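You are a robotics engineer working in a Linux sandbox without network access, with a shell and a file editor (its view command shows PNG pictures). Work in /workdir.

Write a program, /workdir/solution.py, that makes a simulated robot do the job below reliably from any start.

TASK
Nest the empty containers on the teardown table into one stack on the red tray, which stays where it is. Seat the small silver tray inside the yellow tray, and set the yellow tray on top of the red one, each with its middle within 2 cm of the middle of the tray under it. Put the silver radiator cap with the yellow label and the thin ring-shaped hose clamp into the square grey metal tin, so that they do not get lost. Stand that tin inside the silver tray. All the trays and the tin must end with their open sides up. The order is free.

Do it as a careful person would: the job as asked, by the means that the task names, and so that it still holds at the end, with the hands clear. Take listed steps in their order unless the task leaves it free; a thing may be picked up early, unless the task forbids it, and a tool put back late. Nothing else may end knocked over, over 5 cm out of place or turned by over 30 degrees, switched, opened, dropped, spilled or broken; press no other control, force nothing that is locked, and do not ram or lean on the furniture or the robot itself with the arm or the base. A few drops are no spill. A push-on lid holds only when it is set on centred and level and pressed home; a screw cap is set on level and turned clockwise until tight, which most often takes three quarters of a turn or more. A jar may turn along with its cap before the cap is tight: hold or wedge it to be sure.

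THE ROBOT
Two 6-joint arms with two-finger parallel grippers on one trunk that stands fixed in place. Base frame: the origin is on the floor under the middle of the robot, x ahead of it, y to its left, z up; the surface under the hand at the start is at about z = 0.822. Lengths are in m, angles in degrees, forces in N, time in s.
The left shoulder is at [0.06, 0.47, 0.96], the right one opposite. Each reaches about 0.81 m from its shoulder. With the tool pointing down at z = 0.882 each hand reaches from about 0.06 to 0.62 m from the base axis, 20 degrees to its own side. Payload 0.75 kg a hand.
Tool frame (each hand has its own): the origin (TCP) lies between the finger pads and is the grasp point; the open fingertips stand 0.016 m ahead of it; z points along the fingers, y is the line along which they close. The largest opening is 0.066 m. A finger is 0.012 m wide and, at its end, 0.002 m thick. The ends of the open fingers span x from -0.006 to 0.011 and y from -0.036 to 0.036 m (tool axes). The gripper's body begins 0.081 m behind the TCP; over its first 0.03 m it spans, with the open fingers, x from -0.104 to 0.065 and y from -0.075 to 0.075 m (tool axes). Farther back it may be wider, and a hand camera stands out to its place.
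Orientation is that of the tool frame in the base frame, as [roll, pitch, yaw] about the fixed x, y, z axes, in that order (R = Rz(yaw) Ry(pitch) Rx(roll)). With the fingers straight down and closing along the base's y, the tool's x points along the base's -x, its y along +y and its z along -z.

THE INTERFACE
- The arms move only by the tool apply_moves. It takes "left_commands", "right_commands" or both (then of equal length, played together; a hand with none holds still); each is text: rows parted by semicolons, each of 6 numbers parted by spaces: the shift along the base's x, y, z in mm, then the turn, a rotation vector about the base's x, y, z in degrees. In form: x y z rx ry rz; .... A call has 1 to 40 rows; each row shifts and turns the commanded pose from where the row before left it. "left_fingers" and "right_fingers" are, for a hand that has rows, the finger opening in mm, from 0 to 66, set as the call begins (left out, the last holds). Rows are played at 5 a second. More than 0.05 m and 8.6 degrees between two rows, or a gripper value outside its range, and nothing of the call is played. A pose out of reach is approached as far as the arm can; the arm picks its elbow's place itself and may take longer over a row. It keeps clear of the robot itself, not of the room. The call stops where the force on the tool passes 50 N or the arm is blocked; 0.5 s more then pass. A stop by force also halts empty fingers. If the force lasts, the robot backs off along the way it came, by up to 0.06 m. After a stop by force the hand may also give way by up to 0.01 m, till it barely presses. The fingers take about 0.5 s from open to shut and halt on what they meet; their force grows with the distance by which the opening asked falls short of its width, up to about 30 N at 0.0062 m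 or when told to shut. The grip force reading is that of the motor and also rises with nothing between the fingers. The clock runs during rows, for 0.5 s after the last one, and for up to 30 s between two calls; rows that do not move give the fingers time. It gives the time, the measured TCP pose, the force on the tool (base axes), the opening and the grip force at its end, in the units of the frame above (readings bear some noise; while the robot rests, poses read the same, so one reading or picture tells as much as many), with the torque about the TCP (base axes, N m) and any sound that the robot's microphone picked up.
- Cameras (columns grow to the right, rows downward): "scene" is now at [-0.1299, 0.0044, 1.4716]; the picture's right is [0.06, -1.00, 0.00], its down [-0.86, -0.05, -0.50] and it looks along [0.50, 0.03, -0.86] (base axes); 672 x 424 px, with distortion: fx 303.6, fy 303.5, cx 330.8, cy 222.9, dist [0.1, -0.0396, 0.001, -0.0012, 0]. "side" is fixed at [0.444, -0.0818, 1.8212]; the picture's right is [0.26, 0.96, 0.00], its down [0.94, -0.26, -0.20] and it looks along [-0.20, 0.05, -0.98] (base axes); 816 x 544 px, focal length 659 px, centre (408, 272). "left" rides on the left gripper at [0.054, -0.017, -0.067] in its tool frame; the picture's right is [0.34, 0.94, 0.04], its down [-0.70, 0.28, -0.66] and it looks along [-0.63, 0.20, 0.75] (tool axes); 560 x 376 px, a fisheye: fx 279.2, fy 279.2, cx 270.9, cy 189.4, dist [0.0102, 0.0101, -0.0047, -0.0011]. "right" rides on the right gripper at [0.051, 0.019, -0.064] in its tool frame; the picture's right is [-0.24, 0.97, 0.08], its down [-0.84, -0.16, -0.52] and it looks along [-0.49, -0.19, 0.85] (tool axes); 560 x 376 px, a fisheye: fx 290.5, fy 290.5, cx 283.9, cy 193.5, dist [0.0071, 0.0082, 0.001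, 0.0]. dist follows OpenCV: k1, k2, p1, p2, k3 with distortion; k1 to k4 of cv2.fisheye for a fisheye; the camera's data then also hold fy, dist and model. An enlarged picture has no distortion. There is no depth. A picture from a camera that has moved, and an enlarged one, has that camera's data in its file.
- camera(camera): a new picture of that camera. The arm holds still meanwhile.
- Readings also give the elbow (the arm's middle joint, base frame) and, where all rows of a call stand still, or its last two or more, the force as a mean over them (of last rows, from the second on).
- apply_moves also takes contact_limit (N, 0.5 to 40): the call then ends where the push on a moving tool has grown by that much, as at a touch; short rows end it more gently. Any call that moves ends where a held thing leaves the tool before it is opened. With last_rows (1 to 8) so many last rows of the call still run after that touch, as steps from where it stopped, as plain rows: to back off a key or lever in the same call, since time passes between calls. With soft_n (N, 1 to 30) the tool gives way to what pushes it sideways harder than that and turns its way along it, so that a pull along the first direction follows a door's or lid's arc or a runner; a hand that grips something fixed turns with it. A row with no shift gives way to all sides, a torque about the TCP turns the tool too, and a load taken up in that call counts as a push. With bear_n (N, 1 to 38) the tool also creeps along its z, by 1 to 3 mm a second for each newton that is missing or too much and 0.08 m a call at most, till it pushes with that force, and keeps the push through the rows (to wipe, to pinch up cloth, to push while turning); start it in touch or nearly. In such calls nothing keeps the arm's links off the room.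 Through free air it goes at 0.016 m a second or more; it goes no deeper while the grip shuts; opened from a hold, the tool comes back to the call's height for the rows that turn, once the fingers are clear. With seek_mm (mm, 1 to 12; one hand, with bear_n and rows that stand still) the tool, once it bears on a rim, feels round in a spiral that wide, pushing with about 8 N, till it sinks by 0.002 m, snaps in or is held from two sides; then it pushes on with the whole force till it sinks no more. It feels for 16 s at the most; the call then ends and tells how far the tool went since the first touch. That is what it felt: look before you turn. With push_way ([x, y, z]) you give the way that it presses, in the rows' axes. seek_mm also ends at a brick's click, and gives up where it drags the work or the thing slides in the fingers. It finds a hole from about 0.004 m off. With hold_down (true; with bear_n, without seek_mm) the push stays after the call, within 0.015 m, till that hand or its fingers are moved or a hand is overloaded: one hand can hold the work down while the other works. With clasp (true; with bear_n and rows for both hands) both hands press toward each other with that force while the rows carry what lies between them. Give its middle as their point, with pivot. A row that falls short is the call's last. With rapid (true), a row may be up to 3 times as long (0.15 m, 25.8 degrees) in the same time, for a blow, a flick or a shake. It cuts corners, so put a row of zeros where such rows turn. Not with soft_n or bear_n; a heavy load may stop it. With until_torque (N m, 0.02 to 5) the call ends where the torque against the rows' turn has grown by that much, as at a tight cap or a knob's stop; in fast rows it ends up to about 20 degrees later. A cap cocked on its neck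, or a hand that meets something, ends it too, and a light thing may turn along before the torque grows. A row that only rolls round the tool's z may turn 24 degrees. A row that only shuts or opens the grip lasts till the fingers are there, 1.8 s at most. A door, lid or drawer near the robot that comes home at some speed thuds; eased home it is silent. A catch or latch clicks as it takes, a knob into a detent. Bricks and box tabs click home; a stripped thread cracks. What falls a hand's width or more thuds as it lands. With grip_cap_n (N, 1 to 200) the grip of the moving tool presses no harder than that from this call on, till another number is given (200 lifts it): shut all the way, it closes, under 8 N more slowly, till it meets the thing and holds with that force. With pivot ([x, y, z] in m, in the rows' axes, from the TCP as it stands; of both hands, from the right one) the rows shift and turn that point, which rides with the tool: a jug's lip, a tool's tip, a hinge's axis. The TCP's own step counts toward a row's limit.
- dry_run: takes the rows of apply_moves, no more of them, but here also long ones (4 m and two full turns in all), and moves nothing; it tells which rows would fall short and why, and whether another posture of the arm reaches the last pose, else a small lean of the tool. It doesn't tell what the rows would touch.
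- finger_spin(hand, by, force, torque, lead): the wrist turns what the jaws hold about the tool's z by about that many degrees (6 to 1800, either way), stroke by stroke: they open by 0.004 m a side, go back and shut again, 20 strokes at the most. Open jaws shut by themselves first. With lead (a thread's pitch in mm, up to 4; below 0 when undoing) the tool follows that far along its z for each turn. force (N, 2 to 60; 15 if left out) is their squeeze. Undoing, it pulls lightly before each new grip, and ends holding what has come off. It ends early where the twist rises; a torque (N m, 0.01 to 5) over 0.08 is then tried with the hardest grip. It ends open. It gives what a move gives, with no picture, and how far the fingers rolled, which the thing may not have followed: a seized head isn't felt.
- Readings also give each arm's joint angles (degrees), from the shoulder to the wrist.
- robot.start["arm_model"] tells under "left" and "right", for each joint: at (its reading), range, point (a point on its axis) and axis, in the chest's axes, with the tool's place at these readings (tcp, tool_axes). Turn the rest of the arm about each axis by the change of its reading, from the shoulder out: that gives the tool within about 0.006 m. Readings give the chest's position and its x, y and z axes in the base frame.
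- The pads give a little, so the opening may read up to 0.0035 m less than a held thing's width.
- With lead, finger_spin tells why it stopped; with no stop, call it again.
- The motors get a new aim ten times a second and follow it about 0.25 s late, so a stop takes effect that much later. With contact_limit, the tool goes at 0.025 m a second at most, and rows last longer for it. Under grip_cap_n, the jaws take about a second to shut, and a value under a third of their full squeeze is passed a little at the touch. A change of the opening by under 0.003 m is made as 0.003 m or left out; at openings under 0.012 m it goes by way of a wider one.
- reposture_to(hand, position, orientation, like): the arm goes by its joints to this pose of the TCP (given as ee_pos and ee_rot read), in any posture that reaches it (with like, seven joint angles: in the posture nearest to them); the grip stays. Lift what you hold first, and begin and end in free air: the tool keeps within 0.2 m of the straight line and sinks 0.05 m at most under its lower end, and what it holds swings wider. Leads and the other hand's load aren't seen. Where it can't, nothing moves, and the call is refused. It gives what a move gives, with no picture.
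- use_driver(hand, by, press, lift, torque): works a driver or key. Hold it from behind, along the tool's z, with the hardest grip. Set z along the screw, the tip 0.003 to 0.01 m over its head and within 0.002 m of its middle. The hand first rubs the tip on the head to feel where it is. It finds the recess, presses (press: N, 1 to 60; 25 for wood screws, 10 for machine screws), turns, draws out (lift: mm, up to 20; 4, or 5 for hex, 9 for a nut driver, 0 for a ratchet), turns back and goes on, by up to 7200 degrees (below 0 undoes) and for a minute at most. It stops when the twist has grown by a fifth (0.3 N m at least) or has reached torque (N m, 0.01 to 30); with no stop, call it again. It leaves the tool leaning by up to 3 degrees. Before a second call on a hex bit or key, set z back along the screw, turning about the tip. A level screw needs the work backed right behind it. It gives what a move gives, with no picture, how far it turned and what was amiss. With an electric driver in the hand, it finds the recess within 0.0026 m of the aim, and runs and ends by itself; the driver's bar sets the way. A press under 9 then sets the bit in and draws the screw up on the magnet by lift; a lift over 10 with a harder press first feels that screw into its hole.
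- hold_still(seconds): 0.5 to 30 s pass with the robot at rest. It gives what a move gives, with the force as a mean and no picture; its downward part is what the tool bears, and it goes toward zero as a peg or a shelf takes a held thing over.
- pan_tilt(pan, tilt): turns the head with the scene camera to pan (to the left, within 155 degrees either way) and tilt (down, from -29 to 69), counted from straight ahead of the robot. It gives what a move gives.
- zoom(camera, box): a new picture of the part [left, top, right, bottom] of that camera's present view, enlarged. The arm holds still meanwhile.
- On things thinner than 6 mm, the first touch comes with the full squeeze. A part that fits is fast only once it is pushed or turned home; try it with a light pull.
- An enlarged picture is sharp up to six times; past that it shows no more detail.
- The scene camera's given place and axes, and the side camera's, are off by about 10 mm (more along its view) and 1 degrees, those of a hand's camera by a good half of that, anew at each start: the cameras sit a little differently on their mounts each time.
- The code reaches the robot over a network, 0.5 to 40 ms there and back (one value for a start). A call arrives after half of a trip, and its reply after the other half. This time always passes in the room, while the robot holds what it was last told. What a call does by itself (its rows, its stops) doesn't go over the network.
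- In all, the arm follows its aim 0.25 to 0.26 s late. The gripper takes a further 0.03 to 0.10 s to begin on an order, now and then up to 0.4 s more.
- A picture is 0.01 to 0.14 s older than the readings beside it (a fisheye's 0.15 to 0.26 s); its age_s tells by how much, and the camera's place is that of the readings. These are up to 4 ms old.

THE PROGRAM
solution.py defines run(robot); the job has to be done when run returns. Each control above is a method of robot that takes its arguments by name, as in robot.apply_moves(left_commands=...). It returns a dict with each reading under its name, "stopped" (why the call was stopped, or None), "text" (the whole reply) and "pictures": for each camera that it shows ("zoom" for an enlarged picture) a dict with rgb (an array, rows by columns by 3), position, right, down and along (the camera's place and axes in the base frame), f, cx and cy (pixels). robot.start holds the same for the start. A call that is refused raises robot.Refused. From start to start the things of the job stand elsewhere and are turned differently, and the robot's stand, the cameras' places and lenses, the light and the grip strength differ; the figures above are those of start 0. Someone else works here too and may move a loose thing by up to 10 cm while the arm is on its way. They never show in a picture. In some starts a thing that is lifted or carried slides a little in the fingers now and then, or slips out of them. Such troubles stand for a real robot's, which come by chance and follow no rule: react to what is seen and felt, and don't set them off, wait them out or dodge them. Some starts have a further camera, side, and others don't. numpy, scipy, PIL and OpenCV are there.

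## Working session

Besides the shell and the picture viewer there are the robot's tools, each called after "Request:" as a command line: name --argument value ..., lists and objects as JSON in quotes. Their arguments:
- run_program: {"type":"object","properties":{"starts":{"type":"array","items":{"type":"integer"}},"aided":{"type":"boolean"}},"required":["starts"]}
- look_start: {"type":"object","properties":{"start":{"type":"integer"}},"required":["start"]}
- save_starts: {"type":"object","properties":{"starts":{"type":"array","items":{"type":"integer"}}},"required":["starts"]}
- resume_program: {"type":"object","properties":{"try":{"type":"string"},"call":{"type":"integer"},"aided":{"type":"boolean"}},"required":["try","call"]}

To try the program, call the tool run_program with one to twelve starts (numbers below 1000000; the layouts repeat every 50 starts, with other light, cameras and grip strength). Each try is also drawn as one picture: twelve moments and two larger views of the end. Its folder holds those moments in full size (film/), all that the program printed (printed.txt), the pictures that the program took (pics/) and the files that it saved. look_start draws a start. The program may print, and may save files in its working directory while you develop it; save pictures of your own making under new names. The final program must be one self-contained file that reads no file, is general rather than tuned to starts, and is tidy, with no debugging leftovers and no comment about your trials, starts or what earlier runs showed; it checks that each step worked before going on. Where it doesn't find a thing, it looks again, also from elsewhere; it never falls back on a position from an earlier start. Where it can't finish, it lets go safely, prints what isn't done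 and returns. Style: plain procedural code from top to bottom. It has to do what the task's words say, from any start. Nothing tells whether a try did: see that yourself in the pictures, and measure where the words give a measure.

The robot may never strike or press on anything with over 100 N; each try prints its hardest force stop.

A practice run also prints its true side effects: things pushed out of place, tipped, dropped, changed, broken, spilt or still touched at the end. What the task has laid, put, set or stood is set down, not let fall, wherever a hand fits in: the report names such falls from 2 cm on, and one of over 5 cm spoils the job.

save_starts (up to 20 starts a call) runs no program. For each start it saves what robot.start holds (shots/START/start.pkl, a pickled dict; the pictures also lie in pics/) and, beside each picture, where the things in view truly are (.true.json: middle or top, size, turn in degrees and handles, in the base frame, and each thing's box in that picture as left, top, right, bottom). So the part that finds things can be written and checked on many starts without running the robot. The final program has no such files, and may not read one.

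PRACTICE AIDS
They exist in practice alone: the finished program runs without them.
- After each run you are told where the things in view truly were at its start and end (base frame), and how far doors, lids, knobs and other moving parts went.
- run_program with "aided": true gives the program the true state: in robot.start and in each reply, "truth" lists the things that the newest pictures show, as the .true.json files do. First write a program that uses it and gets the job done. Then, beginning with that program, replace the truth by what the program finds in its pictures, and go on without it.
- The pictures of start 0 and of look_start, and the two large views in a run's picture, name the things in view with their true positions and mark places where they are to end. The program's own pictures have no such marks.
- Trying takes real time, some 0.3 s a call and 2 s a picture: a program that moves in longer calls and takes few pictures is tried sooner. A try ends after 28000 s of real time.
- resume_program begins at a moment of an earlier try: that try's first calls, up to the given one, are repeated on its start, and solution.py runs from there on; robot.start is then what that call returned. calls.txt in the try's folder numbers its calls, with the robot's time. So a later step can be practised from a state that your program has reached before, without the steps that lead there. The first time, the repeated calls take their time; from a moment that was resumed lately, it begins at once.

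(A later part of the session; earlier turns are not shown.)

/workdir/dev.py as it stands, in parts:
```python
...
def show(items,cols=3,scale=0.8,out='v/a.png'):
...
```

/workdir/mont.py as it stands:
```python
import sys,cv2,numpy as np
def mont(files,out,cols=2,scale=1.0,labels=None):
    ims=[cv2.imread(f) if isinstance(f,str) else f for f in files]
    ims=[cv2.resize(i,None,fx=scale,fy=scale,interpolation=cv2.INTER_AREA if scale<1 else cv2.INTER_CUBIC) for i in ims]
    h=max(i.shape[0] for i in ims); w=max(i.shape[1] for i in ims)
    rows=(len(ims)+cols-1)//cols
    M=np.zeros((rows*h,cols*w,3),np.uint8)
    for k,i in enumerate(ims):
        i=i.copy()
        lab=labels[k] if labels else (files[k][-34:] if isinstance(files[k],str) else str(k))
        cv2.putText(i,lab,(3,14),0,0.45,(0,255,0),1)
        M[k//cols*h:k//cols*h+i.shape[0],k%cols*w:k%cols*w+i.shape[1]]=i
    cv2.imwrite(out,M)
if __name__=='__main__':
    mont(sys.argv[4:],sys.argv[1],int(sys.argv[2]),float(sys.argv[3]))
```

```bash
cd /workdir && cat src/g_act.py src/h_run.py; cat build.sh trace.py
```

```text
# ---------------------------------------------------------------------------------------------
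# Steering a hand by the cameras
# ---------------------------------------------------------------------------------------------

SNUG, LOOSE, SWIVELLING = (0.7, 0.4, 0.7, 0.7, 0.7, 0.5), (4, 0.4, 6, 2.5, 5, 1), (4, 0.4, 6, 2.5, 5, 5)


def make_hand(start, name):
    """A hand, with its camera's seat measured from how the fingers show in it."""
    shoulder = np.add(start["arm_model"][name]["point"][1], start["chest position"])
    hand = SimpleNamespace(name=name, shoulder=shoulder, ways=np.zeros(6), error=np.zeros(6), error_heading=0.0,
                           doubt=spread(14, 14, 2.5, 3), load=None, grip=None)
    view = make_view(start["pictures"][name])
    view.pose = inv(read_pose(start, hand)) @ view.pose
    fit = track(view, finger_shape(read_opening(start, hand)), np.eye(4), spread(6, 6, 1, 1))
    hand.camera = inv(fit.pose) @ view.pose if fit.match > FOUND else view.pose
    return hand


def sight(job, hand, view, name, least_match, slide=np.zeros((6, 6))):
    """Corrects the hand by a standing thing in its own view, or by its load, which may slide, in the scene camera's."""
    tool, held = tool_pose(job, hand), name == hand.load
    pose = load_pose(job, hand) if held else job.poses[name]
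    if not held:
        view.pose = tool @ hand.camera
    there = lever(tool, pose)
    doubt = there @ hand.doubt @ there.T + slide + fit_bias(view, SHAPES[name], pose) + spread(1, 1, 0.4, 0.4)
    bodies = screens(job, name)
    fit = track(view, SHAPES[name], pose, doubt, bodies)
    if fit.match > least_match:
        if held and fit.shape.metal:
            # From afar, a half-hidden shining rim shows its direction but not its distance.
            ray = placed(fit.pose, visible_edges(view, fit.shape, fit.pose, bodies)[:, 0]).mean(0) - view.pose[:3, 3]
            doubt[:3, :3] += np.outer(ray, ray)
        surprise, gain = step_between(pose, fit.pose), hand.doubt @ there.T @ inv(doubt)
        if held:
            hand.grip = inv(nudged(pose, slide @ inv(doubt) @ surprise)) @ tool
        reading, tool = read_pose(job.readings, hand), nudged(tool, gain @ (surprise if held else -surprise))
        hand.error, hand.error_heading = step_between(reading, tool), heading_of(hand, reading[:3, 3])
        hand.doubt = hand.doubt - gain @ (doubt - inv(inv(doubt) + fit.information)) @ gain.T
    return fit


def sight_containers(job, hand, view, besides=None):
    """Corrects the hand by the containers that stand well in its view; of a coloured one a little will do."""
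    for name, pose in job.poses.items():
        view.pose, shape = tool_pose(job, hand) @ hand.camera, SHAPES[name]
        shown = len(visible_edges(view, shape, pose, screens(job, name)))
        if name not in (besides, *PARTS) and shown > (45 if shape.metal else 6):
            sight(job, hand, view, name, SURE)
    view.pose = tool_pose(job, hand) @ hand.camera


def look(job, hand, besides=None):
    view = make_view(job.robot.camera(camera=hand.name)["pictures"][hand.name])
    sight_containers(job, hand, view, besides)
    return view


def slide_doubt(job, hand, deviations):
    """A doubt of the load's pose, from standard deviations in millimetres and degrees along the tool's axes."""
    tool = tool_pose(job, hand)
    axes = lever(tool, load_pose(job, hand)) @ np.kron(np.diag([MM, DEG]), tool[:3, :3]) * deviations
    return axes @ axes.T


def measure_grip(job, hand, view):
    """Measures how the load sits in the fingers: as before, unless it has clearly slid along their faces."""
    shape, pose, bodies = SHAPES[hand.load], load_pose(job, hand), screens(job, hand.load)
    kept = refine(view, shape, pose, pose, slide_doubt(job, hand, SNUG), bodies)
    slid = track(view, shape, raised(pose, -3 * MM), slide_doubt(job, hand, SWIVELLING if hand.load in PARTS else LOOSE), bodies)
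    fit = slid if slid.match > kept.match + 0.08 else kept
    if fit.match > LIKELY:
        hand.grip = inv(fit.pose) @ tool_pose(job, hand)
    return fit


def is_holding(job, hand):
    return bool(hand.load) and read_opening(job.readings, hand) > 0.3 * grip_width(hand.load)


def check_load(job, hand):
    if not is_holding(job, hand):
        raise Trouble(f"the {hand.load} is not between the fingers")
    if read_opening(job.readings, hand) > 2 * grip_width(hand.load):
        raise Sagging(f"the {hand.load} sits askew in the fingers")


def check_sag(job, hand, scene, expected, grip_fit):
    """Corrects the hand by its load in the scene camera's view, unless the load hangs far from where it should."""
    error = hand.error
    fit = sight(job, hand, scene, hand.load, FOUND)
    if fit.shape and fit.match <= FOUND:
        hand.doubt = hand.doubt + spread(5, 5, 1, 1.5)
        fit = sight(job, hand, scene, hand.load, FOUND, slide_doubt(job, hand, LOOSE))
    agreement = sum(each.count * (each.match - (LIKELY + FOUND) / 2) for each in (fit, grip_fit))
    if agreement < 0 or tilt_of(inv(expected) @ load_pose(job, hand)) > 10 * DEG:
        hand.error = error
        raise Sagging(f"the {hand.load} has slid in the fingers")


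def look_at_load(job, hand, base=None):
    """Measures the grip and the hand anew, and makes sure that the base has stayed in its place."""
    check_load(job, hand)
    view = look(job, hand, base)
    expected = load_pose(job, hand)
    grip_fit = measure_grip(job, hand, view)
    fits = []
    if hand.load not in PARTS:
        scene = zoom_on(job, expected[:3, 3], 0.85 * CLOSE)
        check_sag(job, hand, scene, expected, grip_fit)
        if base:
            fits.append(track(scene, SHAPES[base], job.poses[base], spread(1, 1, 0.3, 0.5), screens(job, base)))
    if base:
        fits.append(sight(job, hand, view, base, LIKELY if hand.load in PARTS else FOUND))
    if any(fit.shape for fit in fits) and best_of(fits).match <= LIKELY:
        raise Trouble(f"the {base} is not where it was")


# ---------------------------------------------------------------------------------------------
# Moving a thing
# ---------------------------------------------------------------------------------------------

def take(job, plan):
    """Comes down on the thing in stages, with a look at each, and grips it."""
    hand, name, wanted = plan.hand, plan.name, job.poses[plan.name] @ plan.grip
    way_in, depth = job.poses[name][:3, 2], SHAPES[name].size[2] - SHAPES[name].tips
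    stages = [frame((depth + 0.008) * way_in + height * UP) @ wanted for height in (0.032, 0)]
    tolerance = (3 if name in PARTS else 4.5) * MM
    move(job, hand, [overhead(job, stages[0])], taking_opening(name))
    for stage in (*stages, wanted, wanted, wanted):
        fit = sight(job, hand, look(job, hand, name), name, LIKELY)
        if fit.match <= LIKELY and (fit.shape or stage is not wanted):
            raise Trouble(f"the {name} is not where it was")
        if miss_of(tool_pose(job, hand), wanted) < tolerance:
            break
        move_straight(job, hand, stage)
        if stage is wanted and miss_of(tool_pose(job, hand), wanted) > 2.5 * tolerance:
            raise Trouble(f"the fingers do not get round the {name}")
    centring = frame((inv(tool_pose(job, hand)) @ wanted)[:3, 3] * [0, 1, 0])
    hand.load, hand.grip = name, inv(job.poses.pop(name)) @ tool_pose(job, hand) @ centring
    play(job, hand, [], 0)
    check_load(job, hand)


def lift(job, hand, height):
    check_load(job, hand)
    move_straight(job, hand, raised(tool_pose(job, hand), height - load_pose(job, hand)[2, 3]))
    check_load(job, hand)


def carry(job, hand, goal, heights):
    """A container goes in stages, with a look before each: if it sagged, it would sweep things along."""
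    way = carry_way(load_pose(job, hand), goal, heights)
    for stage in [way] if hand.load in PARTS else way[1:, None]:
        look_at_load(job, hand)
        move(job, hand, stage @ hand.grip, pace=0.7)


def touch_down(job, hand, aim):
    """Lowers the load from the height that it was last sent to till it stays behind, then eases off."""
    heights = [np.inf, load_pose(job, hand)[2, 3]]
    while heights[-1] - aim < (5 if heights[-2] - heights[-1] < 2 * MM else 15) * MM and aim > job.table - 0.03:
        play(job, hand, [[0, 0, -2 * MM, 0, 0, 0]] * 2)
        aim -= 4 * MM
        heights.append(load_pose(job, hand)[2, 3])
    play(job, hand, [[0, 0, min((heights[-1] - aim) / 3, 3 * MM), 0, 0, 0]] * 3)


def deepest_goal(job, hand, goal):
    """The pose near the goal at which the fingers bring their part deepest into the tin."""
    tin, balls = job.poses["tin"], hand_balls(leaving_opening(hand.load))
    points = np.r_[placed(hand.grip, balls[balls[:, 2] > -0.035, :3]), SHAPES[hand.load].edges[:, 0]]
    shifts = np.arange(-8, 9, 1.6) * MM
    trials = nudged(goal, [[x, y, 0, 0, 0, yaw * DEG] for x, y, yaw in product(shifts, shifts, (-8, 0, 8))])
    floor = tin[2, 3] + WALL + sum(SHAPES[name].size[2] for name in job.in_tin)
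    goal = raised(goal, 0.005)
    for height in np.arange(goal[2, 3], floor, -2 * MM):
        trials[:, 2, 3] = height
        room = distance_to(tin, SHAPES["tin"].blocks[1:], placed(trials, points).reshape(-1, 3)).reshape(len(trials), -1).min(1)
        if room.max() < 0.5 * MM:
            break
        goal = trials[room.argmax()].copy()
    return goal


def bring(job, plan):
    """Carries the load over its goal, lines it up just above the rim and lowers it."""
    hand, goal, name = plan.hand, plan.goal, plan.name
    rim = job.poses[plan.base][2, 3] + SHAPES[plan.base].size[2] if plan.base else goal[2, 3]
    carry(job, hand, goal, plan.heights)
    look_at_load(job, hand, plan.base)
    for _ in range(3):
        move_straight(job, hand, carried(goal, rim + 0.012) @ hand.grip)
        look_at_load(job, hand, plan.base)
        if miss_of(load_pose(job, hand), carried(goal, rim + 0.012)) < 4 * MM:
            break
    if plan.base == "tin":
        goal = deepest_goal(job, hand, goal)
    move(job, hand, straight(carried(goal, rim + 0.004), goal) @ hand.grip, pace=0.25)
    if plan.base != "tin":
        touch_down(job, hand, goal[2, 3])
    look_at_load(job, hand, plan.base)
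    pose = load_pose(job, hand)
    aside, above = norm((pose - goal)[:2, 3]), (pose - goal)[2, 3]
    if plan.base == "tin":
        in_place = aside < 0.015 and pose[2, 3] < rim - 0.012
    else:
        in_place = aside < 0.01 and above < (0.014 if name == "tin" else 0.022) and (name in PARTS or tilt_of(pose) < 7 * DEG)
    if not in_place:
        raise Trouble(f"the {name} does not go down to its place")


def deliver(job, plan, start):
    """Brings the load to its goal. After a trouble it finds the base anew and tries again, or puts the load back."""
    hand, name, base = plan.hand, plan.name, BASES[plan.name]
    lift(job, hand, plan.heights[0])
    for _ in range(3):
        height, base_pose = plan.heights[-1], job.poses[base]
        try:
            bring(job, plan)
            return plan
        except Sagging as trouble:
            if norm((load_pose(job, hand) - plan.goal)[:2, 3]) < SHAPES[name].size[0] - 0.06:
                raise
            print(trouble)
            break
        except Trouble as trouble:
            print(trouble)
        lift(job, hand, height)
        if not locate(job, base):
            break
        again = plan if miss_of(job.poses[base], base_pose) < 4 * MM else None
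        here = carried(load_pose(job, hand), height - CLEARANCE)
        plan = plan_transfer(job, name, here, [hand], as_choices([(hand.grip, 0)])) or again
        if not plan:
            break
        plan.heights = carry_heights(job, name, here, plan.goal)
    pose = load_pose(job, hand)
    move(job, hand, carry_way(pose, start, np.full(9, pose[2, 3])) @ hand.grip, pace=0.7)
    raise Trouble(f"the {name} is put back")


def let_go(job, hand):
    """Opens the fingers a little and draws the hand straight up."""
    if hand.load:
        opening = max(leaving_opening(hand.load), read_opening(job.readings, hand) + 4)
        job.poses[hand.load], hand.load = load_pose(job, hand), None
        play(job, hand, [], opening)
    for _ in range(3):
        tool = tool_pose(job, hand)
        if miss_of(tool, overhead(job, tool)) > 0.015:
            with suppress(Trouble):
                move_straight(job, hand, overhead(job, tool))


def rest(job, hand):
    move(job, hand, [REST_POSES[hand.name]])


def lies_in_tin(job, hand, name):
    view, floor = look(job, hand), job.poses["tin"][:3, 3] + WALL * UP
    fits = [fit for shape, rise in product(WAYS[name], (0, 0.02))
            for fit in search(view, shape, floor + rise * UP, 0.025, screens(job, name))]
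    return best_of(fits).match > LIKELY


def transfer(job, plan):
    """Moves a thing onto its base, or a stage toward it. Whatever happens, the hand ends empty and at rest."""
    hand, name, start = plan.hand, plan.name, job.poses[plan.name]
    try:
        take(job, plan)
        plan = deliver(job, plan, start)
        let_go(job, hand)
        if plan.base == "tin":
            job.in_tin[name] = lies_in_tin(job, hand, name)
            del job.poses[name]
        elif not plan.base:
            job.relays.append(name)
        job.setbacks = []
    except (Trouble, job.robot.Refused) as trouble:
        print(trouble)
        job.setbacks.append(name)
        job.failed_grips[name].append(plan.grip)
        if name == "tin":
            job.in_tin = dict.fromkeys(job.in_tin, False)
        if is_holding(job, hand):
            with suppress(Trouble):
                move_straight(job, hand, raised(tool_pose(job, hand), -8 * MM))
                touch_down(job, hand, load_pose(job, hand)[2, 3])
        let_go(job, hand)
    rest(job, hand)

# ---------------------------------------------------------------------------------------------
# The job. job.in_tin holds the parts that were let go in the tin, and whether that was checked.
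# ---------------------------------------------------------------------------------------------

def search_from_hands(job, name):
    """Tells whether a hand's camera finds the thing from above, nearest to its last place first."""
    spots = [np.array([0.42, y, job.table]) for y in (-0.1, 0.1, -0.3, 0.3, -0.5)]
    if name in job.poses:
        spots.insert(0, np.r_[job.poses.pop(name)[:2, 3], job.table])
    for spot in spots:
        hand = job.hands[int(spot[1] < 0)]
        move(job, hand, [level(*(spot + 0.19 * UP), heading_of(hand, spot)) @ DOWNWARD], WIDEST_OPENING)
        view = look(job, hand)
        fit = best_of([fit for shape in WAYS[name] for fit in search(view, shape, spot, 0.15, screens(job, name))])
        if fit.match > FOUND:
            note_place(job, name, fit)
            settle(job, name, view)
        rest(job, hand)
        if name in job.poses:
            return


def look_around(job):
    """Finds all things anew, from the top of the stack down. A part in doubt must not lie outside the tin."""
    for name in reversed(SHAPES):
        if name not in job.in_tin:
            if name not in job.lost and not locate(job, name):
                search_from_hands(job, name)
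        elif not job.in_tin[name]:
            job.in_tin[name] = True
            if locate(job, name):
                del job.in_tin[name]
    for name in PARTS:
        if name in job.poses and "tin" in job.poses:
            middle = placed(job.poses[name], SHAPES[name].size[None] * UP / 2)
            if distance_to(job.poses["tin"], outer_block(SHAPES["tin"]), middle)[0] < 0:
                job.in_tin[name] = True
                del job.poses[name]
    job.lost = [name for name in SHAPES if name not in (*job.poses, *job.in_tin)]


def is_done(job, name):
    if name in PARTS or name in job.lost or BASES[name] in job.lost:
        return name in job.in_tin
    seat = inv(job.poses[BASES[name]]) @ job.poses[name]
    height = SHAPES["red tray"].size[2] if name == "yellow tray" else WALL
    return (norm(seat[:2, 3]) < (0.03 if name == "tin" else 0.017) and abs(seat[2, 3] - height) < 8 * MM
            and tilt_of(seat) < 4 * DEG)


def next_plan(job):
    """A plan for the first thing that is still to be moved and can be, shunning grips that have failed."""
    for name, base in BASES.items():
        if is_done(job, name) or name in job.lost or base in job.lost or len(job.failed_grips[name]) > 5:
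            continue
        if tilt_of(job.poses[base]) > 10 * DEG:
            continue
        grips = grips_for(name)
        grips.costs += [hand_crowding(job, job.poses, tool, taking_opening(name)) for tool in job.poses[name] @ grips.poses]
        for failed in job.failed_grips[name]:
            grips.costs += np.exp(-np.square((grips.poses - failed) * [1, 1, 1, 20]).sum((1, 2)))
        plan = plan_transfer(job, name, job.poses[name], job.hands, grips)
        if plan:
            return plan
    return None


def get_ready(job):
    """Clears the view, surveys the table and takes the hands' first errors from their pictures of the start."""
    for hand in job.hands:
        rest(job, hand)
    aim_head(job, 0, 50)
    survey(job)
    resting, job.readings = job.readings, job.robot.start
    for hand in job.hands:
        sight_containers(job, hand, make_view(job.readings["pictures"][hand.name]))
    job.readings = resting
    if len(job.poses) < len(SHAPES):
        look_around(job)


def run(robot):
    job = SimpleNamespace(robot=robot, readings=dict(robot.start), table=TABLE_GUESS, levelling=np.eye(4), first_views=[],
                          poses={}, in_tin={}, lost=[], relays=[], setbacks=[], failed_grips={name: [] for name in BASES},
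                          hands=[make_hand(robot.start, name) for name in ("left", "right")])
    try:
        get_ready(job)
        for _ in range(20):
            plan = next_plan(job)
            if not plan:
                break
            transfer(job, plan)
            look_around(job)
    except (Trouble, robot.Refused) as trouble:
        print(trouble)
    job.lost = [name for name in SHAPES if name not in (*job.poses, *job.in_tin)]
    undone = [f"the {name} is not in its place at the {BASES[name]}" for name in BASES if not is_done(job, name)]
    print("Not done: " + "; ".join(undone) if undone else "Done.")
cd /workdir; cat src/*.py > solution.py; [ "$1" = final ] || cat trace.py >> solution.py; [ -n "$1" -a -f "$1" ] && cat $1 >> solution.py; python3 -c "import solution" && wc -l solution.py

# ===== practice tracing (not part of the final program) =====
import pickle as _pk, time as _tm, traceback as _tb
np.set_printoptions(precision=1,suppress=True,linewidth=220,floatmode='fixed')
_U=np.r_[[1/MM]*3,[1/DEG]*3]; _D=SimpleNamespace(rec=[],views={},fits=[],T={},n=0,tag='',job=None,last=None)
_NM={'parts tray':'red tray','sorting tray':'yellow tray','bolt tray':'silver tray','screw tin':'tin','radiator cap':'cap','hose clamp':'clamp'}
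_print=print; _out=[]
def print(*a):
    t=' '.join(map(str,a)); _out.append(t)
    if not t.startswith((' ','PLAN')): _print(t)
class _Rec:
    def __init__(s,r): s.r=r; s.start=r.start; s.Refused=r.Refused
    def __getattr__(s,k):
        def f(**a):
            _D.n+=1
            try: o=getattr(s.r,k)(**a)
            except s.Refused as e: _D.rec.append((k,a,str(e))); print('    REFUSED',k,e); raise
            _D.rec.append((k,a,{**o,'pictures':{c:{**p,'rgb':None} for c,p in o.get('pictures',{}).items()}}))
            for t in o.get('truth',[]) or []:
                if t['name'] in _NM: _D.T[_NM[t['name']]]=t
            if k=='apply_moves':
                x=o['text'].split('head pan')[-1].split('\n',1)[1:]
                if x and x[0].strip() or o['stopped']: print('    TEXT',_D.n,o['stopped'],x)
            return o
        return f
def _wrap(name,after=None,before=None):
    g=globals(); f=g[name]
    def w(*a,**k):
        c=before(*a,**k) if before else None
        r=f(*a,**k)
        if after: after(r,c,*a,**k)
        return r
    g[name]=w
def _mv(r,c,p): r.n=_D.n
_wrap('make_view',_mv)
def _tr(r,c,view,shape,expected,doubt,bodies=(),kind='track'):
    nm=next((n for n in SHAPES if any(s is shape for s in WAYS[n])),'other'); ee=visible_edges(view,shape,r.pose,bodies); ne=len(ee)
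    _D.last='m%.2f n%d'%(r.match,ne); _D.fits.append(dict(kind=kind,n=view.n,cam=view.pose.copy(),name=nm,pose=r.pose,expected=expected,match=r.match,doubt=doubt,info=r.information,px=drawn_edges(view,ee,r.pose)[:2] if ne else None,bodies=[(p,np.float32(b),m) for p,b,m in bodies]))
_wrap('track',_tr)
_tp=lambda job,hand,*a,**k: tool_pose(job,hand)
_wrap('sight',lambda r,c,job,hand,view,name,lm,*a: print('    #%d %s'%(view.n,'scene' if name==hand.load else 'sight'),name[:6].ljust(6),_D.last,'ok' if r.match>lm else 'NO',step_between(c,tool_pose(job,hand))*_U,'err',hand.error*_U),_tp)
_wrap('measure_grip',lambda r,c,job,hand,view: print('    #%d grip       '%view.n,'m%.2f n%d'%(r.match,r.count),step_between(c,load_pose(job,hand))*_U,'open %.1f'%read_opening(job.readings,hand)),lambda job,hand,view: load_pose(job,hand))
_wrap('measure_grip',lambda r,c,job,hand,view: r.shape and _tr(r,None,view,r.shape,r.pose,None,screens(job,hand.load),'close'))
_wrap('move',lambda r,c,job,hand,poses,*a,**k: print('   #%d move'%_D.n,hand.name,(poses[-1]-c)[:3,3]/MM,'miss',step_between(poses[-1],tool_pose(job,hand))*_U,'strain %.2f'%strain(hand,np.array(poses)).max()),_tp)
_wrap('touch_down',lambda r,c,job,hand,aim: print('   #%d touch'%_D.n,'from #%d'%c[0],'moved',step_between(c[1],tool_pose(job,hand))*_U,'above aim %.1f'%((load_pose(job,hand)[2,3]-aim)/MM)),lambda job,hand,aim:(_D.n,tool_pose(job,hand)))
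def _pl(p,c,job,name,*a,**k):
    if not p: print('no plan for',name); return
    print('PLAN',name,p.hand.name,'->',p.base,'lean %.0f cost %.1f carry %.0f-%.0f'%(180-tilt_of(p.grip)/DEG,p.cost,*(p.heights[[0,-1]]-job.table)/MM),'grip',p.grip[:3,3]/MM,'goal',p.goal[:3,3]/MM,'yaw %.0f'%(yaw_of(p.goal)/DEG),'%.0fs'%(_tm.process_time()-c))
_wrap('plan_transfer',_pl,lambda *a,**k:_tm.process_time())
def _way(name,sh): return next((i for i,s in enumerate(WAYS[name]) if s is sh),-1)
def _cf(r,c,job,name,shape,guess):
    v,f=r
    if f.shape: _tr(f,None,v,f.shape,guess,None,screens(job,name),'close')
    print('  #%d fit'%_D.n,name.ljust(11),'m%.2f w%d'%(f.match,_way(name,f.shape)),f.pose[:3,3]/MM,'yaw %.1f tilt %.1f'%(yaw_of(f.pose)/DEG,tilt_of(f.pose)/DEG),'from guess',step_between(guess,f.pose)*_U)
_wrap('close_fit',_cf)
_wrap('settle',lambda r,c,job,name,view: print('    unsettled',name) if job.poses[name] is c and SHAPES[name].metal else None,lambda job,name,view: job.poses[name])
def _bo(r,c,fits): _D.best=r
_wrap('best_of',_bo)
def _lk(r,c,job,hand,*a): _D.views[r.n]=dict(cam=r.pose.copy(),poses=dict(job.poses),table=job.table,tool=tool_pose(job,hand),opening=read_opening(job.readings,hand)); _D.view=r
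_wrap('look',_lk)
def _zo(r,c,job,*a): _D.views[r.n]=dict(cam=r.pose.copy(),poses=dict(job.poses),table=job.table)
_wrap('zoom_on',_zo)
def _lt(r,c,job,hand,name):
    f=_D.best; print('    #%d in tin'%_D.n,name,'m%.2f w%d'%(f.match,_way(name,f.shape)),r)
    if f.shape: _tr(f,None,_D.view,f.shape,f.pose,None,screens(job,name),'close')
_wrap('lies_in_tin',_lt)
def _ll(r,c,job,hand,base=None):
    if base:
        e=step_between(job.poses[base],load_pose(job,hand)); x=''
        if base in _D.T and hand.load in _D.T:
            a,b=_D.T[hand.load],_D.T[base]; x=('TRUE',(np.array(a['centre'])-b['centre']-UP*(a['size'][2]-b['size'][2])/2)/MM,'tilt',a['tilt'])
        print('    load',hand.load[:3],'over base',e[:3]/MM,'tilt %.1f'%(tilt_of(load_pose(job,hand))/DEG),*x)
_wrap('look_at_load',_ll)
_run=run
def run(robot):
    t=_tm.process_time()
    try: _run(_Rec(robot))
    except KeyboardInterrupt: pass
    except Exception: print('CRASH',_tb.format_exc())
    print('calls',_D.n,'pictures',sum(k in('camera','zoom') for k,_,_ in _D.rec),'cpu %.0f'%(_tm.process_time()-t))
    open('trace.txt','w').write('\n'.join(_out)+'\n')
    if type(robot).__name__!='Replay': _pk.dump(dict(start=robot.start,rec=_D.rec,fits=_D.fits,views=_D.views),open('log.pkl','wb'))
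```

```bash
cd /workdir && cat tr.sh dev.py t24.py t25.py st.py ed.py; ls runs | tail -30
```

```text
# usage: tr.sh run from_pattern lines
grep -A$3 -m1 "$2" runs/$1/trace.txt | sed 's/ err .*//; s/  */ /g' | cut -c1-150
import glob,pickle,sys,time
for f in sorted(glob.glob('/workdir/src/*.py')): exec(compile(open(f).read(),f,'exec'))
from mont import mont
np.set_printoptions(precision=1,suppress=True,linewidth=200,floatmode='fixed')
NM={'parts tray':'red tray','sorting tray':'yellow tray','bolt tray':'silver tray','screw tin':'tin','radiator cap':'cap','hose clamp':'clamp'}
MN={v:k for k,v in NM.items()}
def tpose(t):
    P=level(t['centre'][0],t['centre'][1],t['foot_top_z'][0],t['yaw']*DEG)
    if t['tilt']: P[2,3]=t['centre'][2]-t['size'][2]/2
    return P@frame([-0.004,0,0]) if t['name']=='hose clamp' else P
def draw(view,shape,pose,bodies=(),col=(0,255,0),im=None):
    if im is None: im=np.uint8(view.image[...,::-1]).copy()
    e=visible_edges(view,shape,pose,bodies)
    if len(e):
        m,r,n=drawn_edges(view,e,pose)
        for a,b in zip(m-0.5*r,m+0.5*r): cv2.line(im,tuple((a*16).astype(int)),tuple((b*16).astype(int)),col,1,cv2.LINE_AA,4)
    return im
def spose(S,h):
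    P=frame(S[h+'_ee_pos']); P[:3,:3]=Rotation.from_euler('xyz',S[h+'_ee_rot'],degrees=True).as_matrix(); return P
U=np.r_[[1/MM]*3,[1/DEG]*3]
import json,os
def picfiles(run):
    calls=[int(l.split()[0]) for l in open(f'/workdir/runs/{run}/calls.txt') if l.split()[3] in('camera','zoom')]
    fs=sorted([f for f in glob.glob(f'/workdir/runs/{run}/pics/*.png') if '/000_' not in f],key=lambda f:int(os.path.basename(f).split('_')[0]))
    return dict(zip(calls[-len(fs):] if len(fs)<len(calls) else calls,fs))
def pic(run,n):
    f=picfiles(run)[n]; p=json.load(open(f[:-3]+'json')); p['rgb']=cv2.imread(f)[...,::-1].copy(); return p
def show(items,cols=3,scale=0.8,out='v/a.png'):
    ims=[];labs=[]
    for run,ns in items:
        F=pickle.load(open(f'runs/{run}/log.pkl','rb'))['fits'] if os.path.exists(f'runs/{run}/log.pkl') else []
        for n in ns:
            im=pic(run,n)['rgb'][...,::-1].copy()
            for f in F:
                if f['n']==n and f['px'] is not None and (f['kind']=='close' or not any(g['n']==n and g['kind']=='close' for g in F)):
                    m,r=f['px']
                    for a,b in zip(m-0.4*r,m+0.4*r): cv2.line(im,tuple((a*16).astype(int)),tuple((b*16).astype(int)),(0,255,0) if f['match']>0.5 else (255,0,255),1,cv2.LINE_AA,4)
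            ims.append(im); labs.append(f'{run} #{n}')
    mont(ims,out,cols,scale,labs)
from dev import *
import re
R={}
for f in sorted(glob.glob('runs/01[578]*/log.pkl')):
    run=f[5:-8]; L=pickle.load(open(f,'rb')); T={t['name']:t for t in L['start']['truth']}; TT={}
    for i,r in enumerate(L['rec']):
        for t in r[2].get('truth',[]) or []: T[t['name']]=t
        TT[i+1]=dict(T)
    ns={(int(m[1]),m[2]) for l in open(f[:-7]+'trace.txt') if (m:=re.match(r'\s+#(\d+) scene (tin|silver) .* ok',l))}
    for F in L['fits']:
        if (F['n'],F['name'][:6]) in ns and F['match']>0.5:
            T=TT[F['n']]; V=L['views'][F['n']]; n=F['name']; t=T[MN[n]]
            e=placed(F['pose'],UP[None]*t['size'][2]/2)[0]-V['poses']['red tray'][:3,3]-0.02*UP-(np.array(t['centre'])-T['parts tray']['centre'])
            ray=(F['pose']-F['cam'])[:3,3]; ray/=norm(ray)
            R.setdefault((n,run),[]).append((e@ray/MM,(e+(F['expected']-F['pose'])[:3,3])@ray/MM))
for (n,run),v in sorted(R.items()):
    v=np.array(v)[-8:]; print(n[:3],run[9:].rjust(2),'fit',' '.join('%d'%x for x in v[:,0]),'| prior',' '.join('%d'%x for x in v[:,1]))
import sys,glob,re,numpy as np
R={}
for f in sorted(glob.glob(f'runs/{sys.argv[1]}*/trace.txt')):
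    for l in open(f):
        m=re.search(r'load (\w+) over base \[(.*?)\] tilt (\S+) TRUE \[(.*?)\] tilt (\d+)',l)
        if m and m[1] in('yel','sil','tin'):
            e,t=np.array(m[2].split(),float),np.array(m[4].split(),float)
            if {'yel':44,'sil':44,'tin':30}[m[1]]<e[2]<{'yel':60,'sil':60,'tin':48}[m[1]]: R.setdefault(m[1],[]).append([*(e-t),int(m[5])])
for k,v in R.items():
    v=np.array(v); print(k,len(v),'mean',v.mean(0).round(1),'sd',v.std(0).round(1),'max',abs(v).max(0).round(1),'tilts',np.bincount(v[:,3].astype(int)))
import sys,glob,re,numpy as np
for f in sorted(glob.glob(f'runs/{sys.argv[1]}*/trace.txt')):
    out=[]
    for l in open(f):
        if l.startswith('PLAN'): out.append('\n   '+l[5:8]+' '+re.search(r'(left|right)',l)[1][0]+re.search(r'lean (\d+)',l)[1]+':')
        m=re.search(r'over base \[(.*?)\] tilt (\S+) TRUE \[(.*?)\] tilt (\d+)',l)
        if m:
            e,t=np.array(m[1].split(),float),np.array(m[3].split(),float); out.append('z%.0f(%.0f %.0f %.0f)'%(t[2],*(e-t)))
        m=re.search(r'#(\d+) touch from #(\d+).*above aim (\S+)',l)
        if m: out.append('T%d/%s'%(int(m[1])-int(m[2]),m[3]))
    s=' '.join(out); s='\n'.join(x for x in s.split('\n') if not x.strip().startswith(('cap','cla')))
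    print(f[5:-10],s)
def sub(f,a,b,n=1):
    f='/workdir/src/'+f if '/' not in f else f
    s=open(f).read(); assert s.count(a)>=1,(f,a); open(f,'w').write(s.replace(a,b) if n==0 else s.replace(a,b,n))
def between(f,a,b,new):
    f='/workdir/src/'+f if '/' not in f else f
    s=open(f).read(); i=s.index(a); j=len(s) if b is None else s.index(b,i+1); open(f,'w').write(s[:i]+new+s[j:])
017_start58
017_start61
017_start63
017_start65
017_start67
017_start69
017_start73
017_start75
018_start51
018_start53
018_start54
018_start57
018_start58
018_start59
018_start66
018_start70
018_start72
018_start74
018_start78
018_start79
019_start100
019_start105
019_start107
019_start109
019_start114
019_start121
019_start25
019_start57
019_start59
019_start63
```

```bash
cd /workdir && ls runs/019_start109; grep -n "PLAN" runs/019_start109/trace.txt; tail -120 runs/019_start109/trace.txt | cut -c1-200
```

```text
calls.txt
film
film.png
log.pkl
pics
printed.txt
solution.py
trace.txt
15:PLAN cap right -> tin lean 0 cost 0.1 carry 72-102 grip [ 4.4  0.0 27.0] goal [ 477.9 -275.8  855.7] yaw 82 0s
34:PLAN cap right -> tin lean 0 cost 0.7 carry 74-102 grip [-4.3 -0.9 27.0] goal [ 477.6 -275.3  855.7] yaw 82 0s
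73:PLAN clamp right -> tin lean 14 cost 2.2 carry 74-102 grip [ 7.5 -3.0 17.5] goal [ 475.8 -278.0  855.7] yaw -29 0s
110:PLAN yellow tray left -> red tray lean 7 cost 0.1 carry 60-74 grip [-98.0   2.4  27.4] goal [495.5  18.8 850.8] yaw -70 0s
168:PLAN silver tray left -> yellow tray lean 21 cost 1.1 carry 32-115 grip [63.0  9.8 23.4] goal [494.5  20.3 856.0] yaw 110 0s
231:PLAN tin right -> silver tray lean 28 cost 1.9 carry 32-115 grip [ -3.6 -37.9  62.2] goal [494.5  23.9 860.0] yaw 20 0s
    #169 grip        m0.67 n73 [ 0.0 -0.0 -0.0 -0.0 -0.0 -0.0] open 3.6
    #170 scene silver m0.85 n14 ok [-0.0  0.1  0.3  0.0 -0.1 -0.0] err [-16.6   2.6  -7.7  -3.3   1.0   2.2]
   #171 move left [ 18.4 -33.7   2.4] miss [ 0.3 -0.8 -4.1  0.3  0.2 -0.2] strain 0.32
    #172 grip        m0.65 n76 [-0.2  0.1 -2.5  0.1  0.5  0.1] open 3.6
    #173 scene silver m0.00 n4 NO [0.0 0.0 0.0 0.0 0.0 0.0] err [-16.6   2.6  -7.7  -3.3   1.0   2.2]
    #172 sight yellow m0.87 n13 ok [ 0.5 -0.2 -0.1 -0.1  0.1 -0.8] err [-16.1   2.4  -7.7  -3.4   1.2   1.5]
    load sil over base [-0.5 -1.2 66.5] tilt 0.9 TRUE [ 1.0 -1.0 64.0] tilt 2
   #174 move left [ -0.7   1.0 -15.4] miss [ 1.8 -1.7  0.4 -0.3 -0.4  0.1] strain 0.30
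    #175 grip        m0.66 n76 [ 0.1 -0.1 -0.2 -0.2  0.1  0.0] open 3.6
    #176 scene silver m0.00 n4 NO [0.0 0.0 0.0 0.0 0.0 0.0] err [-16.1   2.4  -7.7  -3.4   1.2   1.5]
    #175 sight yellow m0.88 n9 ok [-0.1  0.1  0.0 -0.0  0.0 -0.0] err [-16.1   2.5  -7.7  -3.4   1.2   1.4]
    load sil over base [ 2.2 -1.7 52.7] tilt 0.6 TRUE [ 3.0 -1.0 51.0] tilt 1
   #177 move left [ -1.4   1.9 -48.1] miss [-1.7  2.3  4.2 -0.0 -0.5  0.1] strain 0.12
   #179 touch from #177 moved [ 1.0  0.6 -0.3  0.1 -0.1 -0.2] above aim 4.1
    #180 grip        m0.65 n76 [ 0.1  0.0  0.1 -0.0 -0.1 -0.0] open 3.6
    #181 scene silver m0.00 n2 NO [0.0 0.0 0.0 0.0 0.0 0.0] err [-16.1   2.5  -7.7  -3.4   1.2   1.4]
    #180 sight yellow m0.74 n16 ok [ 0.9 -0.2 -1.7 -0.0  0.3  0.1] err [-15.3   2.3  -9.4  -3.4   1.5   1.6]
    load sil over base [0.6 2.8 6.4] tilt 0.9 TRUE [1.0 3.0 6.0] tilt 1
   #183 move left [  0.0   0.0 102.4] miss [ 3.6 -2.6  6.5 -0.1 -0.5 -0.1] strain 0.55
   #185 move left [-185.7  443.7  107.8] miss [ 2.2 -0.9 17.1  1.7  1.9  0.6] strain 0.00
  #186 fit tin         m0.70 w0 [ 473.3 -279.6  811.2] yaw 37.6 tilt 0.4 from guess [-0.4 -0.3  0.5 -0.4 -0.1 -0.0]
  #187 fit silver tray m0.79 w0 [494.8  23.7 855.4] yaw 110.0 tilt 0.6 from guess [-0.2  0.6 -2.9  0.2 -0.2  0.4]
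  #188 fit yellow tray m0.87 w0 [494.2  21.2 852.0] yaw -70.3 tilt 1.2 from guess [-0.2  1.0  0.0  0.0 -0.0  0.2]
  #189 fit red tray    m0.89 w0 [495.5  18.6 811.7] yaw 99.7 tilt 0.5 from guess [ 0.1 -0.1  0.4  0.0 -0.5 -0.0]
PLAN tin right -> silver tray lean 28 cost 1.9 carry 32-115 grip [ -3.6 -37.9  62.2] goal [494.5  23.9 860.0] yaw 20 0s
   #190 move right [ 231.6  271.6 -123.7] miss [-3.3  0.4 -7.3 -0.2  0.7  0.1] strain 0.00
    #191 sight red tr m0.86 n38 ok [-3.0  1.5  0.6  0.7 -0.0 -0.8] err [-3.2  2.3 -6.8  1.4  1.8 -0.8]
    #191 sight yellow m0.87 n48 ok [ 0.4  2.2  0.6 -0.3  0.5 -0.1] err [-2.8  4.6 -6.1  1.1  2.2 -0.9]
    #191 sight silver m0.49 n79 NO [0.0 0.0 0.0 0.0 0.0 0.0] err [-2.8  4.6 -6.1  1.1  2.2 -0.9]
    #191 sight tin    m0.68 n47 ok [ 1.1 -1.1 -1.2  0.2  0.1  0.2] err [-1.7  3.4 -7.4  1.4  2.3 -0.8]
   #192 move right [  4.8  -3.0 -41.7] miss [ 0.9  0.5  2.8  0.2 -0.3  0.1] strain 0.00
    #193 sight red tr m0.85 n26 ok [ 0.0 -0.0 -0.1  0.1 -0.3 -0.1] err [-1.6  3.4 -7.5  1.5  2.0 -0.8]
    #193 sight yellow m0.88 n38 ok [ 0.0  1.7  0.3 -0.1  0.3 -0.1] err [-1.6  5.1 -7.2  1.3  2.4 -0.9]
    #193 sight silver m0.48 n61 NO [0.0 0.0 0.0 0.0 0.0 0.0] err [-1.6  5.1 -7.2  1.3  2.4 -0.9]
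    #193 sight tin    m0.64 n61 ok [ 1.0 -2.1 -0.5  0.2  0.0  0.2] err [-0.6  3.0 -7.7  1.5  2.4 -0.7]
   #194 move right [ -2.1  -0.1 -34.5] miss [-0.3  0.9  0.7  0.2 -0.2  0.0] strain 0.00
    #195 sight red tr m0.82 n19 ok [ 0.1 -0.2 -0.4 -0.0 -0.3  0.0] err [-0.4  2.8 -8.1  1.5  2.2 -0.6]
    #195 sight yellow m0.87 n29 ok [ 0.1  1.6  0.7 -0.2  0.3 -0.0] err [-0.4  4.4 -7.4  1.3  2.4 -0.6]
    #195 sight tin    m0.55 n62 ok [ 0.3 -1.9 -1.1  0.2  0.1  0.1] err [-0.1  2.5 -8.5  1.5  2.5 -0.5]
   #196 move right [ -0.1  -0.4 -31.7] miss [-2.0 -0.0 -1.3 -0.3  0.1  0.3] strain 0.28
    #197 sight yellow m0.86 n18 ok [-0.1  1.0  1.5 -0.2  0.3  0.0] err [-0.2  3.5 -7.0  1.3  2.8 -0.5]
    #197 sight tin    m0.49 n62 ok [ 0.2 -2.1 -1.5  0.2 -0.2 -0.2] err [ 0.1  1.5 -8.5  1.5  2.6 -0.7]
   #199 move right [ 0.0  0.0 32.2] miss [-1.3 -0.7 -6.2 -0.4  0.9  0.3] strain 0.24
    #200 sight yellow m0.88 n28 ok [ 0.5  1.5  0.8 -0.2  0.2  0.1] err [ 0.6  3.0 -7.7  1.3  2.8 -0.7]
    #200 grip        m0.56 n60 [ -0.4  -1.2 -23.4  -0.3  -0.8  -1.0] open 3.4
    #201 scene tin    m0.73 n96 ok [-1.1 -0.5  0.2 -0.0 -0.0 -0.2] err [-0.5  2.5 -7.4  1.3  2.8 -0.8]
   #202 move right [ 3.0 36.6 28.1] miss [ 0.5 -0.6 -2.9 -0.3 -0.0  0.1] strain 0.00
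    #203 sight red tr m0.83 n10 ok [-0.7 -0.1  1.2  0.2 -0.1 -0.0] err [-1.2  2.4 -6.2  1.2  2.8 -0.8]
    #203 sight yellow m0.88 n43 ok [-1.1  0.7  0.6 -0.4  0.1 -0.3] err [-2.3  3.1 -5.6  0.9  2.9 -1.2]
    #203 sight silver m0.47 n61 NO [0.0 0.0 0.0 0.0 0.0 0.0] err [-2.3  3.1 -5.6  0.9  2.9 -1.2]
    #203 grip        m0.61 n60 [ 0.1 -1.2 -0.6 -0.6 -0.3  0.6] open 3.2
    #204 scene tin    m0.72 n92 ok [-0.6 -0.1 -0.3  0.0 -0.0 -0.1] err [-2.9  3.0 -5.9  0.9  2.9 -1.3]
   #205 move right [ 3.5 37.5 84.4] miss [ 4.1  0.6 -1.1 -0.2  0.1 -0.3] strain 0.00
    #206 sight red tr m0.86 n13 ok [ 0.3  0.0  0.1 -0.0 -0.0  0.1] err [-2.6  3.0 -5.9  0.7  2.9 -1.2]
    #206 sight yellow m0.89 n24 ok [-0.6  0.2 -1.1  0.1 -0.1  0.1] err [-3.2  3.3 -7.0  0.8  2.8 -1.1]
    #206 grip        m0.42 n60 [ 2.1 -8.2 -9.0 -6.3 -0.4 -0.6] open 3.4
    #207 scene tin    m0.73 n96 ok [ 0.5 -0.8  1.4 -0.2 -0.1  0.1] err [-2.7  2.4 -5.6  0.6  2.7 -1.0]
   #208 move right [-4.0 35.8  6.2] miss [-0.9 -0.1  2.0 -0.1 -0.3 -0.3] strain 0.00
    #209 sight red tr m0.81 n9 ok [-0.5 -0.0  0.0 -0.0  0.1 -0.1] err [-3.2  2.4 -5.5  0.4  2.8 -1.1]
    #209 sight yellow m0.87 n38 ok [-0.5  0.7  0.6  0.0  0.3 -0.0] err [-3.7  3.1 -4.9  0.5  3.1 -1.1]
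    #209 grip        m0.40 n59 [-0.1 -0.2 -0.1 -0.2 -0.0  0.0] open 3.4
    #210 scene tin    m0.71 n98 ok [-0.3 -0.9  1.4 -0.2 -0.1  0.0] err [-3.9  2.2 -3.6  0.3  2.9 -1.1]
   #211 move right [ 3.7 37.7 -3.9] miss [ 0.2 -0.7 -1.1 -0.4 -0.4  0.0] strain 0.00
    #212 sight yellow m0.86 n31 ok [-0.1  0.2 -1.1 -0.1  0.2 -0.0] err [-4.0  2.5 -4.6  0.0  3.1 -1.1]
    #212 grip        m0.43 n59 [ 0.3 -0.4 -0.1 -0.2 -0.2  0.0] open 3.4
    #213 scene tin    m0.73 n90 ok [-0.3 -0.4  0.4 -0.1 -0.1  0.0] err [-4.3  2.1 -4.2 -0.0  3.0 -1.1]
   #214 move right [ 1.6 38.4  1.6] miss [-0.2  0.0 -3.3 -0.3  0.2  0.3] strain 0.00
    #215 sight yellow m0.84 n17 ok [-0.1 -0.1 -0.3 -0.1  0.0  0.0] err [-4.4  1.9 -4.6 -0.2  3.0 -1.1]
    #215 grip        m0.38 n59 [0.0 0.0 0.0 0.0 0.0 0.0] open 3.4
    #216 scene tin    m0.72 n87 ok [-0.8 -0.5  0.8 -0.1 -0.2 -0.0] err [-5.2  1.5 -3.8 -0.4  2.9 -1.1]
   #217 move right [ 2.5 38.2  2.9] miss [ 0.6  0.0 -1.2 -0.1 -0.2 -0.1] strain 0.00
    #218 grip        m0.45 n60 [-0.4  0.6  0.6  0.4 -0.1  0.5] open 3.4
    #219 scene tin    m0.71 n82 ok [-1.4 -1.1 -0.4 -0.3 -0.3 -0.2] err [-6.6  0.4 -4.2 -0.8  2.6 -1.3]
   #220 move right [ 2.6 38.7  1.2] miss [-0.9  0.6 -1.8 -0.4  0.1 -0.3] strain 0.00
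    #221 sight yellow m0.87 n18 ok [-1.2  1.8 -2.1  0.1  0.2  0.3] err [-7.8  2.2 -6.2 -0.8  2.8 -1.0]
    #221 grip        m0.43 n60 [ 0.2 -0.2 -0.0 -0.2 -0.1 -0.0] open 3.4
    #222 scene tin    m0.76 n79 ok [ 0.1 -1.4  0.2  0.2 -0.1  0.1] err [-7.7  0.7 -6.0 -0.6  2.7 -0.9]
    TEXT 223 stopped in row 6 (right hand): the held thing left the tool; the commanded pose is now the measured one ['stopped in row 6 (right hand): the held thing left the tool; the commanded pose i
stopped in row 6 (right hand): the held thing left the tool; the commanded pose is now the measured one
the tin is not between the fingers
   #226 move right [-244.3 -562.0   83.2] miss [ 1.7 -0.8 13.4  1.0 -0.6 -0.2] strain 0.00
  #230 fit clamp       m0.42 w0 [742.2 -63.5 826.6] yaw -51.1 tilt 9.3 from guess [11.4 -6.3 10.1  3.9  8.1  4.0]
  #231 fit clamp       m0.29 w0 [647.0 -80.3 806.5] yaw 96.3 tilt 11.9 from guess [-1.9  0.3 -1.3  5.4 10.5  0.2]
  #232 fit clamp       m0.28 w0 [692.9 -37.6 812.3] yaw -43.8 tilt 0.4 from guess [  10.2    1.0    0.3    0.4   -0.4 -172.8]
  #233 fit clamp       m0.35 w0 [618.4 -60.4 901.4] yaw -104.2 tilt 2.8 from guess [-0.5 -0.5 -0.0  2.4  0.6  1.0]
  #234 fit clamp       m0.41 w0 [744.8 -63.6 824.6] yaw -51.6 tilt 9.5 from guess [14.0 -6.4  8.1  4.1  8.2  3.4]
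  #235 fit clamp       m0.32 w0 [643.9 -38.3 849.0] yaw -45.6 tilt 0.4 from guess [-0.1  0.3 -0.4 -0.3 -0.1  0.8]
  #236 fit clamp       m0.42 w0 [684.4 -61.2 870.2] yaw 1.7 tilt 11.3 from guess [10.5  1.2 12.3  1.2 11.5 -2.1]
  #237 fit clamp       m0.29 w0 [588.2 -64.2 924.0] yaw 104.6 tilt 4.4 from guess [33.8  8.6 28.0  4.0  0.6  2.0]
  #241 fit cap         m0.49 w1 [715.9 -76.4 821.1] yaw 64.6 tilt 1.3 from guess [-12.1 -10.3  10.0   1.6  -0.4  41.2]
  #242 fit cap         m0.37 w2 [584.4 -76.7 817.4] yaw -117.1 tilt 10.5 from guess [ -19.0   19.7    4.0   13.0    3.7 -112.5]
  #243 fit cap         m0.37 w0 [656.6 -72.7 861.6] yaw 38.8 tilt 4.7 from guess [25.4 11.7 43.9  0.6 -3.7  1.4]
  #244 fit cap         m0.29 w2 [600.5 470.9 803.9] yaw 73.4 tilt 5.1 from guess [17.0  9.8 -3.6 -3.1 -4.2 -5.6]
  #245 fit cap         m0.52 w4 [467.6  -4.5 840.7] yaw 110.8 tilt 4.2 from guess [-6.4 18.7 -5.8 -1.6  0.3  1.3]
  #246 fit cap         m0.49 w1 [722.9 -76.5 816.5] yaw -139.5 tilt 1.4 from guess [  3.5 -18.2   2.7   5.4 -20.8 165.9]
  #247 fit cap         m0.44 w1 [657.0 -57.1 879.8] yaw -166.3 tilt 1.3 from guess [ 31.9   6.3 -10.5  13.2  -3.9  96.5]
  #248 fit cap         m0.51 w3 [674.3 -58.1 847.7] yaw 72.0 tilt 10.4 from guess [ 0.2  0.9 -1.5  2.5  0.9  5.0]
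  #249 fit cap         m0.36 w4 [596.6 -72.3 851.6] yaw 71.0 tilt 8.0 from guess [  9.0   1.8  -1.4   4.6 -11.4  13.1]
  #250 fit tin         m0.43 w0 [490.3  13.2 883.6] yaw 26.3 tilt 13.1 from guess [ -4.7  -7.0 -45.6  -7.3  11.3   6.1]
  #254 fit tin         m0.59 w2 [500.2  73.8 815.4] yaw 102.5 tilt 7.1 from guess [ -3.3 -11.3  -5.9  -3.3   7.5  82.5]
  #255 fit tin         m0.49 w3 [756.8 -83.3 806.6] yaw 85.2 tilt 1.4 from guess [ 2.8 -3.6 -3.9 -0.9 -0.2 -2.3]
  #256 fit tin         m0.41 w3 [741.0 -52.6 795.7] yaw 156.1 tilt 6.6 from guess [-24.7 -17.4   4.8  10.2  -2.9 144.1]
  #257 fit tin         m0.36 w2 [693.7 -28.0 816.0] yaw 88.9 tilt 4.5 from guess [-22.5   0.5  -2.9   5.2   3.2  86.4]
  #258 fit tin         m0.46 w3 [749.4 -82.1 810.4] yaw 82.4 tilt 3.7 from guess [ 20.8 -19.6  -3.9  -0.7   2.4  30.0]
    unsettled tin
  #259 fit silver tray m0.47 w0 [498.2  23.3 852.5] yaw 109.8 tilt 1.1 from guess [ 3.7 -0.6 -3.5 -1.1  0.1 -0.2]
  #263 fit silver tray m0.31 w1 [758.6 -56.6 816.3] yaw 82.8 tilt 2.6 from guess [-18.2  -5.6   3.8   2.5  -1.4  -9.5]
  #264 fit silver tray m0.29 w2 [705.3 -56.3 809.6] yaw -15.8 tilt 5.3 from guess [ -22.1   -0.5   -0.8    4.0    3.0 -100.1]
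  #265 fit silver tray m0.29 w2 [559.0  54.1 816.8] yaw 89.5 tilt 7.0 from guess [ 14.2 -26.7  -0.4  -7.1   0.4  56.2]
  #266 fit silver tray m0.48 w1 [583.7 266.2 840.4] yaw -72.1 tilt 0.6 from guess [ 7.8  2.1 -6.8  0.1 -0.5 -0.2]
  #267 fit silver tray m0.54 w2 [561.1   7.9 807.4] yaw -139.0 tilt 14.0 from guess [ 0.4  0.8 -1.3  1.7  0.9  2.3]
  #268 fit silver tray m0.56 w2 [505.1  -2.6 808.4] yaw -155.1 tilt 6.9 from guess [-22.1 -13.6  -1.1   5.9  11.0 109.4]
  #269 fit silver tray m0.46 w2 [496.4  -6.1 847.3] yaw 110.4 tilt 10.9 from guess [-14.4   5.5  -8.5  10.6   5.7  -5.8]
  #270 fit silver tray m0.47 w0 [497.3  23.5 853.3] yaw 110.0 tilt 0.9 from guess [ 5.2 -0.8 -6.1 -0.9 -0.1 -0.5]
    unsettled silver tray
  #271 fit yellow tray m0.77 w0 [494.3  20.9 852.0] yaw -70.3 tilt 1.2 from guess [ 0.1 -0.3 -0.0 -0.0  0.0  0.0]
  #272 fit red tray    m0.88 w0 [495.4  18.7 811.8] yaw 99.7 tilt 0.6 from guess [-0.0  0.1  0.1  0.1 -0.1  0.0]
no plan for silver tray
Not done: the cap is not in its place at the tin; the silver tray is not in its place at the yellow tray; the tin is not in its place at the silver tray
calls 272 pictures 173 cpu 268
```

```bash
cd /workdir && OMP_NUM_THREADS=1 python3 -c "
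from dev import *
show([('019_start109',[197,200,201,206,207,221,222,250,254])],3,0.8)"; cat runs/019_start109/printed.txt | tail -30
```

```text
the cap is not where it was
stopped in row 6 (right hand): the held thing left the tool; the commanded pose is now the measured one
the tin is not between the fingers
no plan for silver tray
Not done: the cap is not in its place at the tin; the silver tray is not in its place at the yellow tray; the tin is not in its place at the silver tray
calls 272 pictures 173 cpu 268
```

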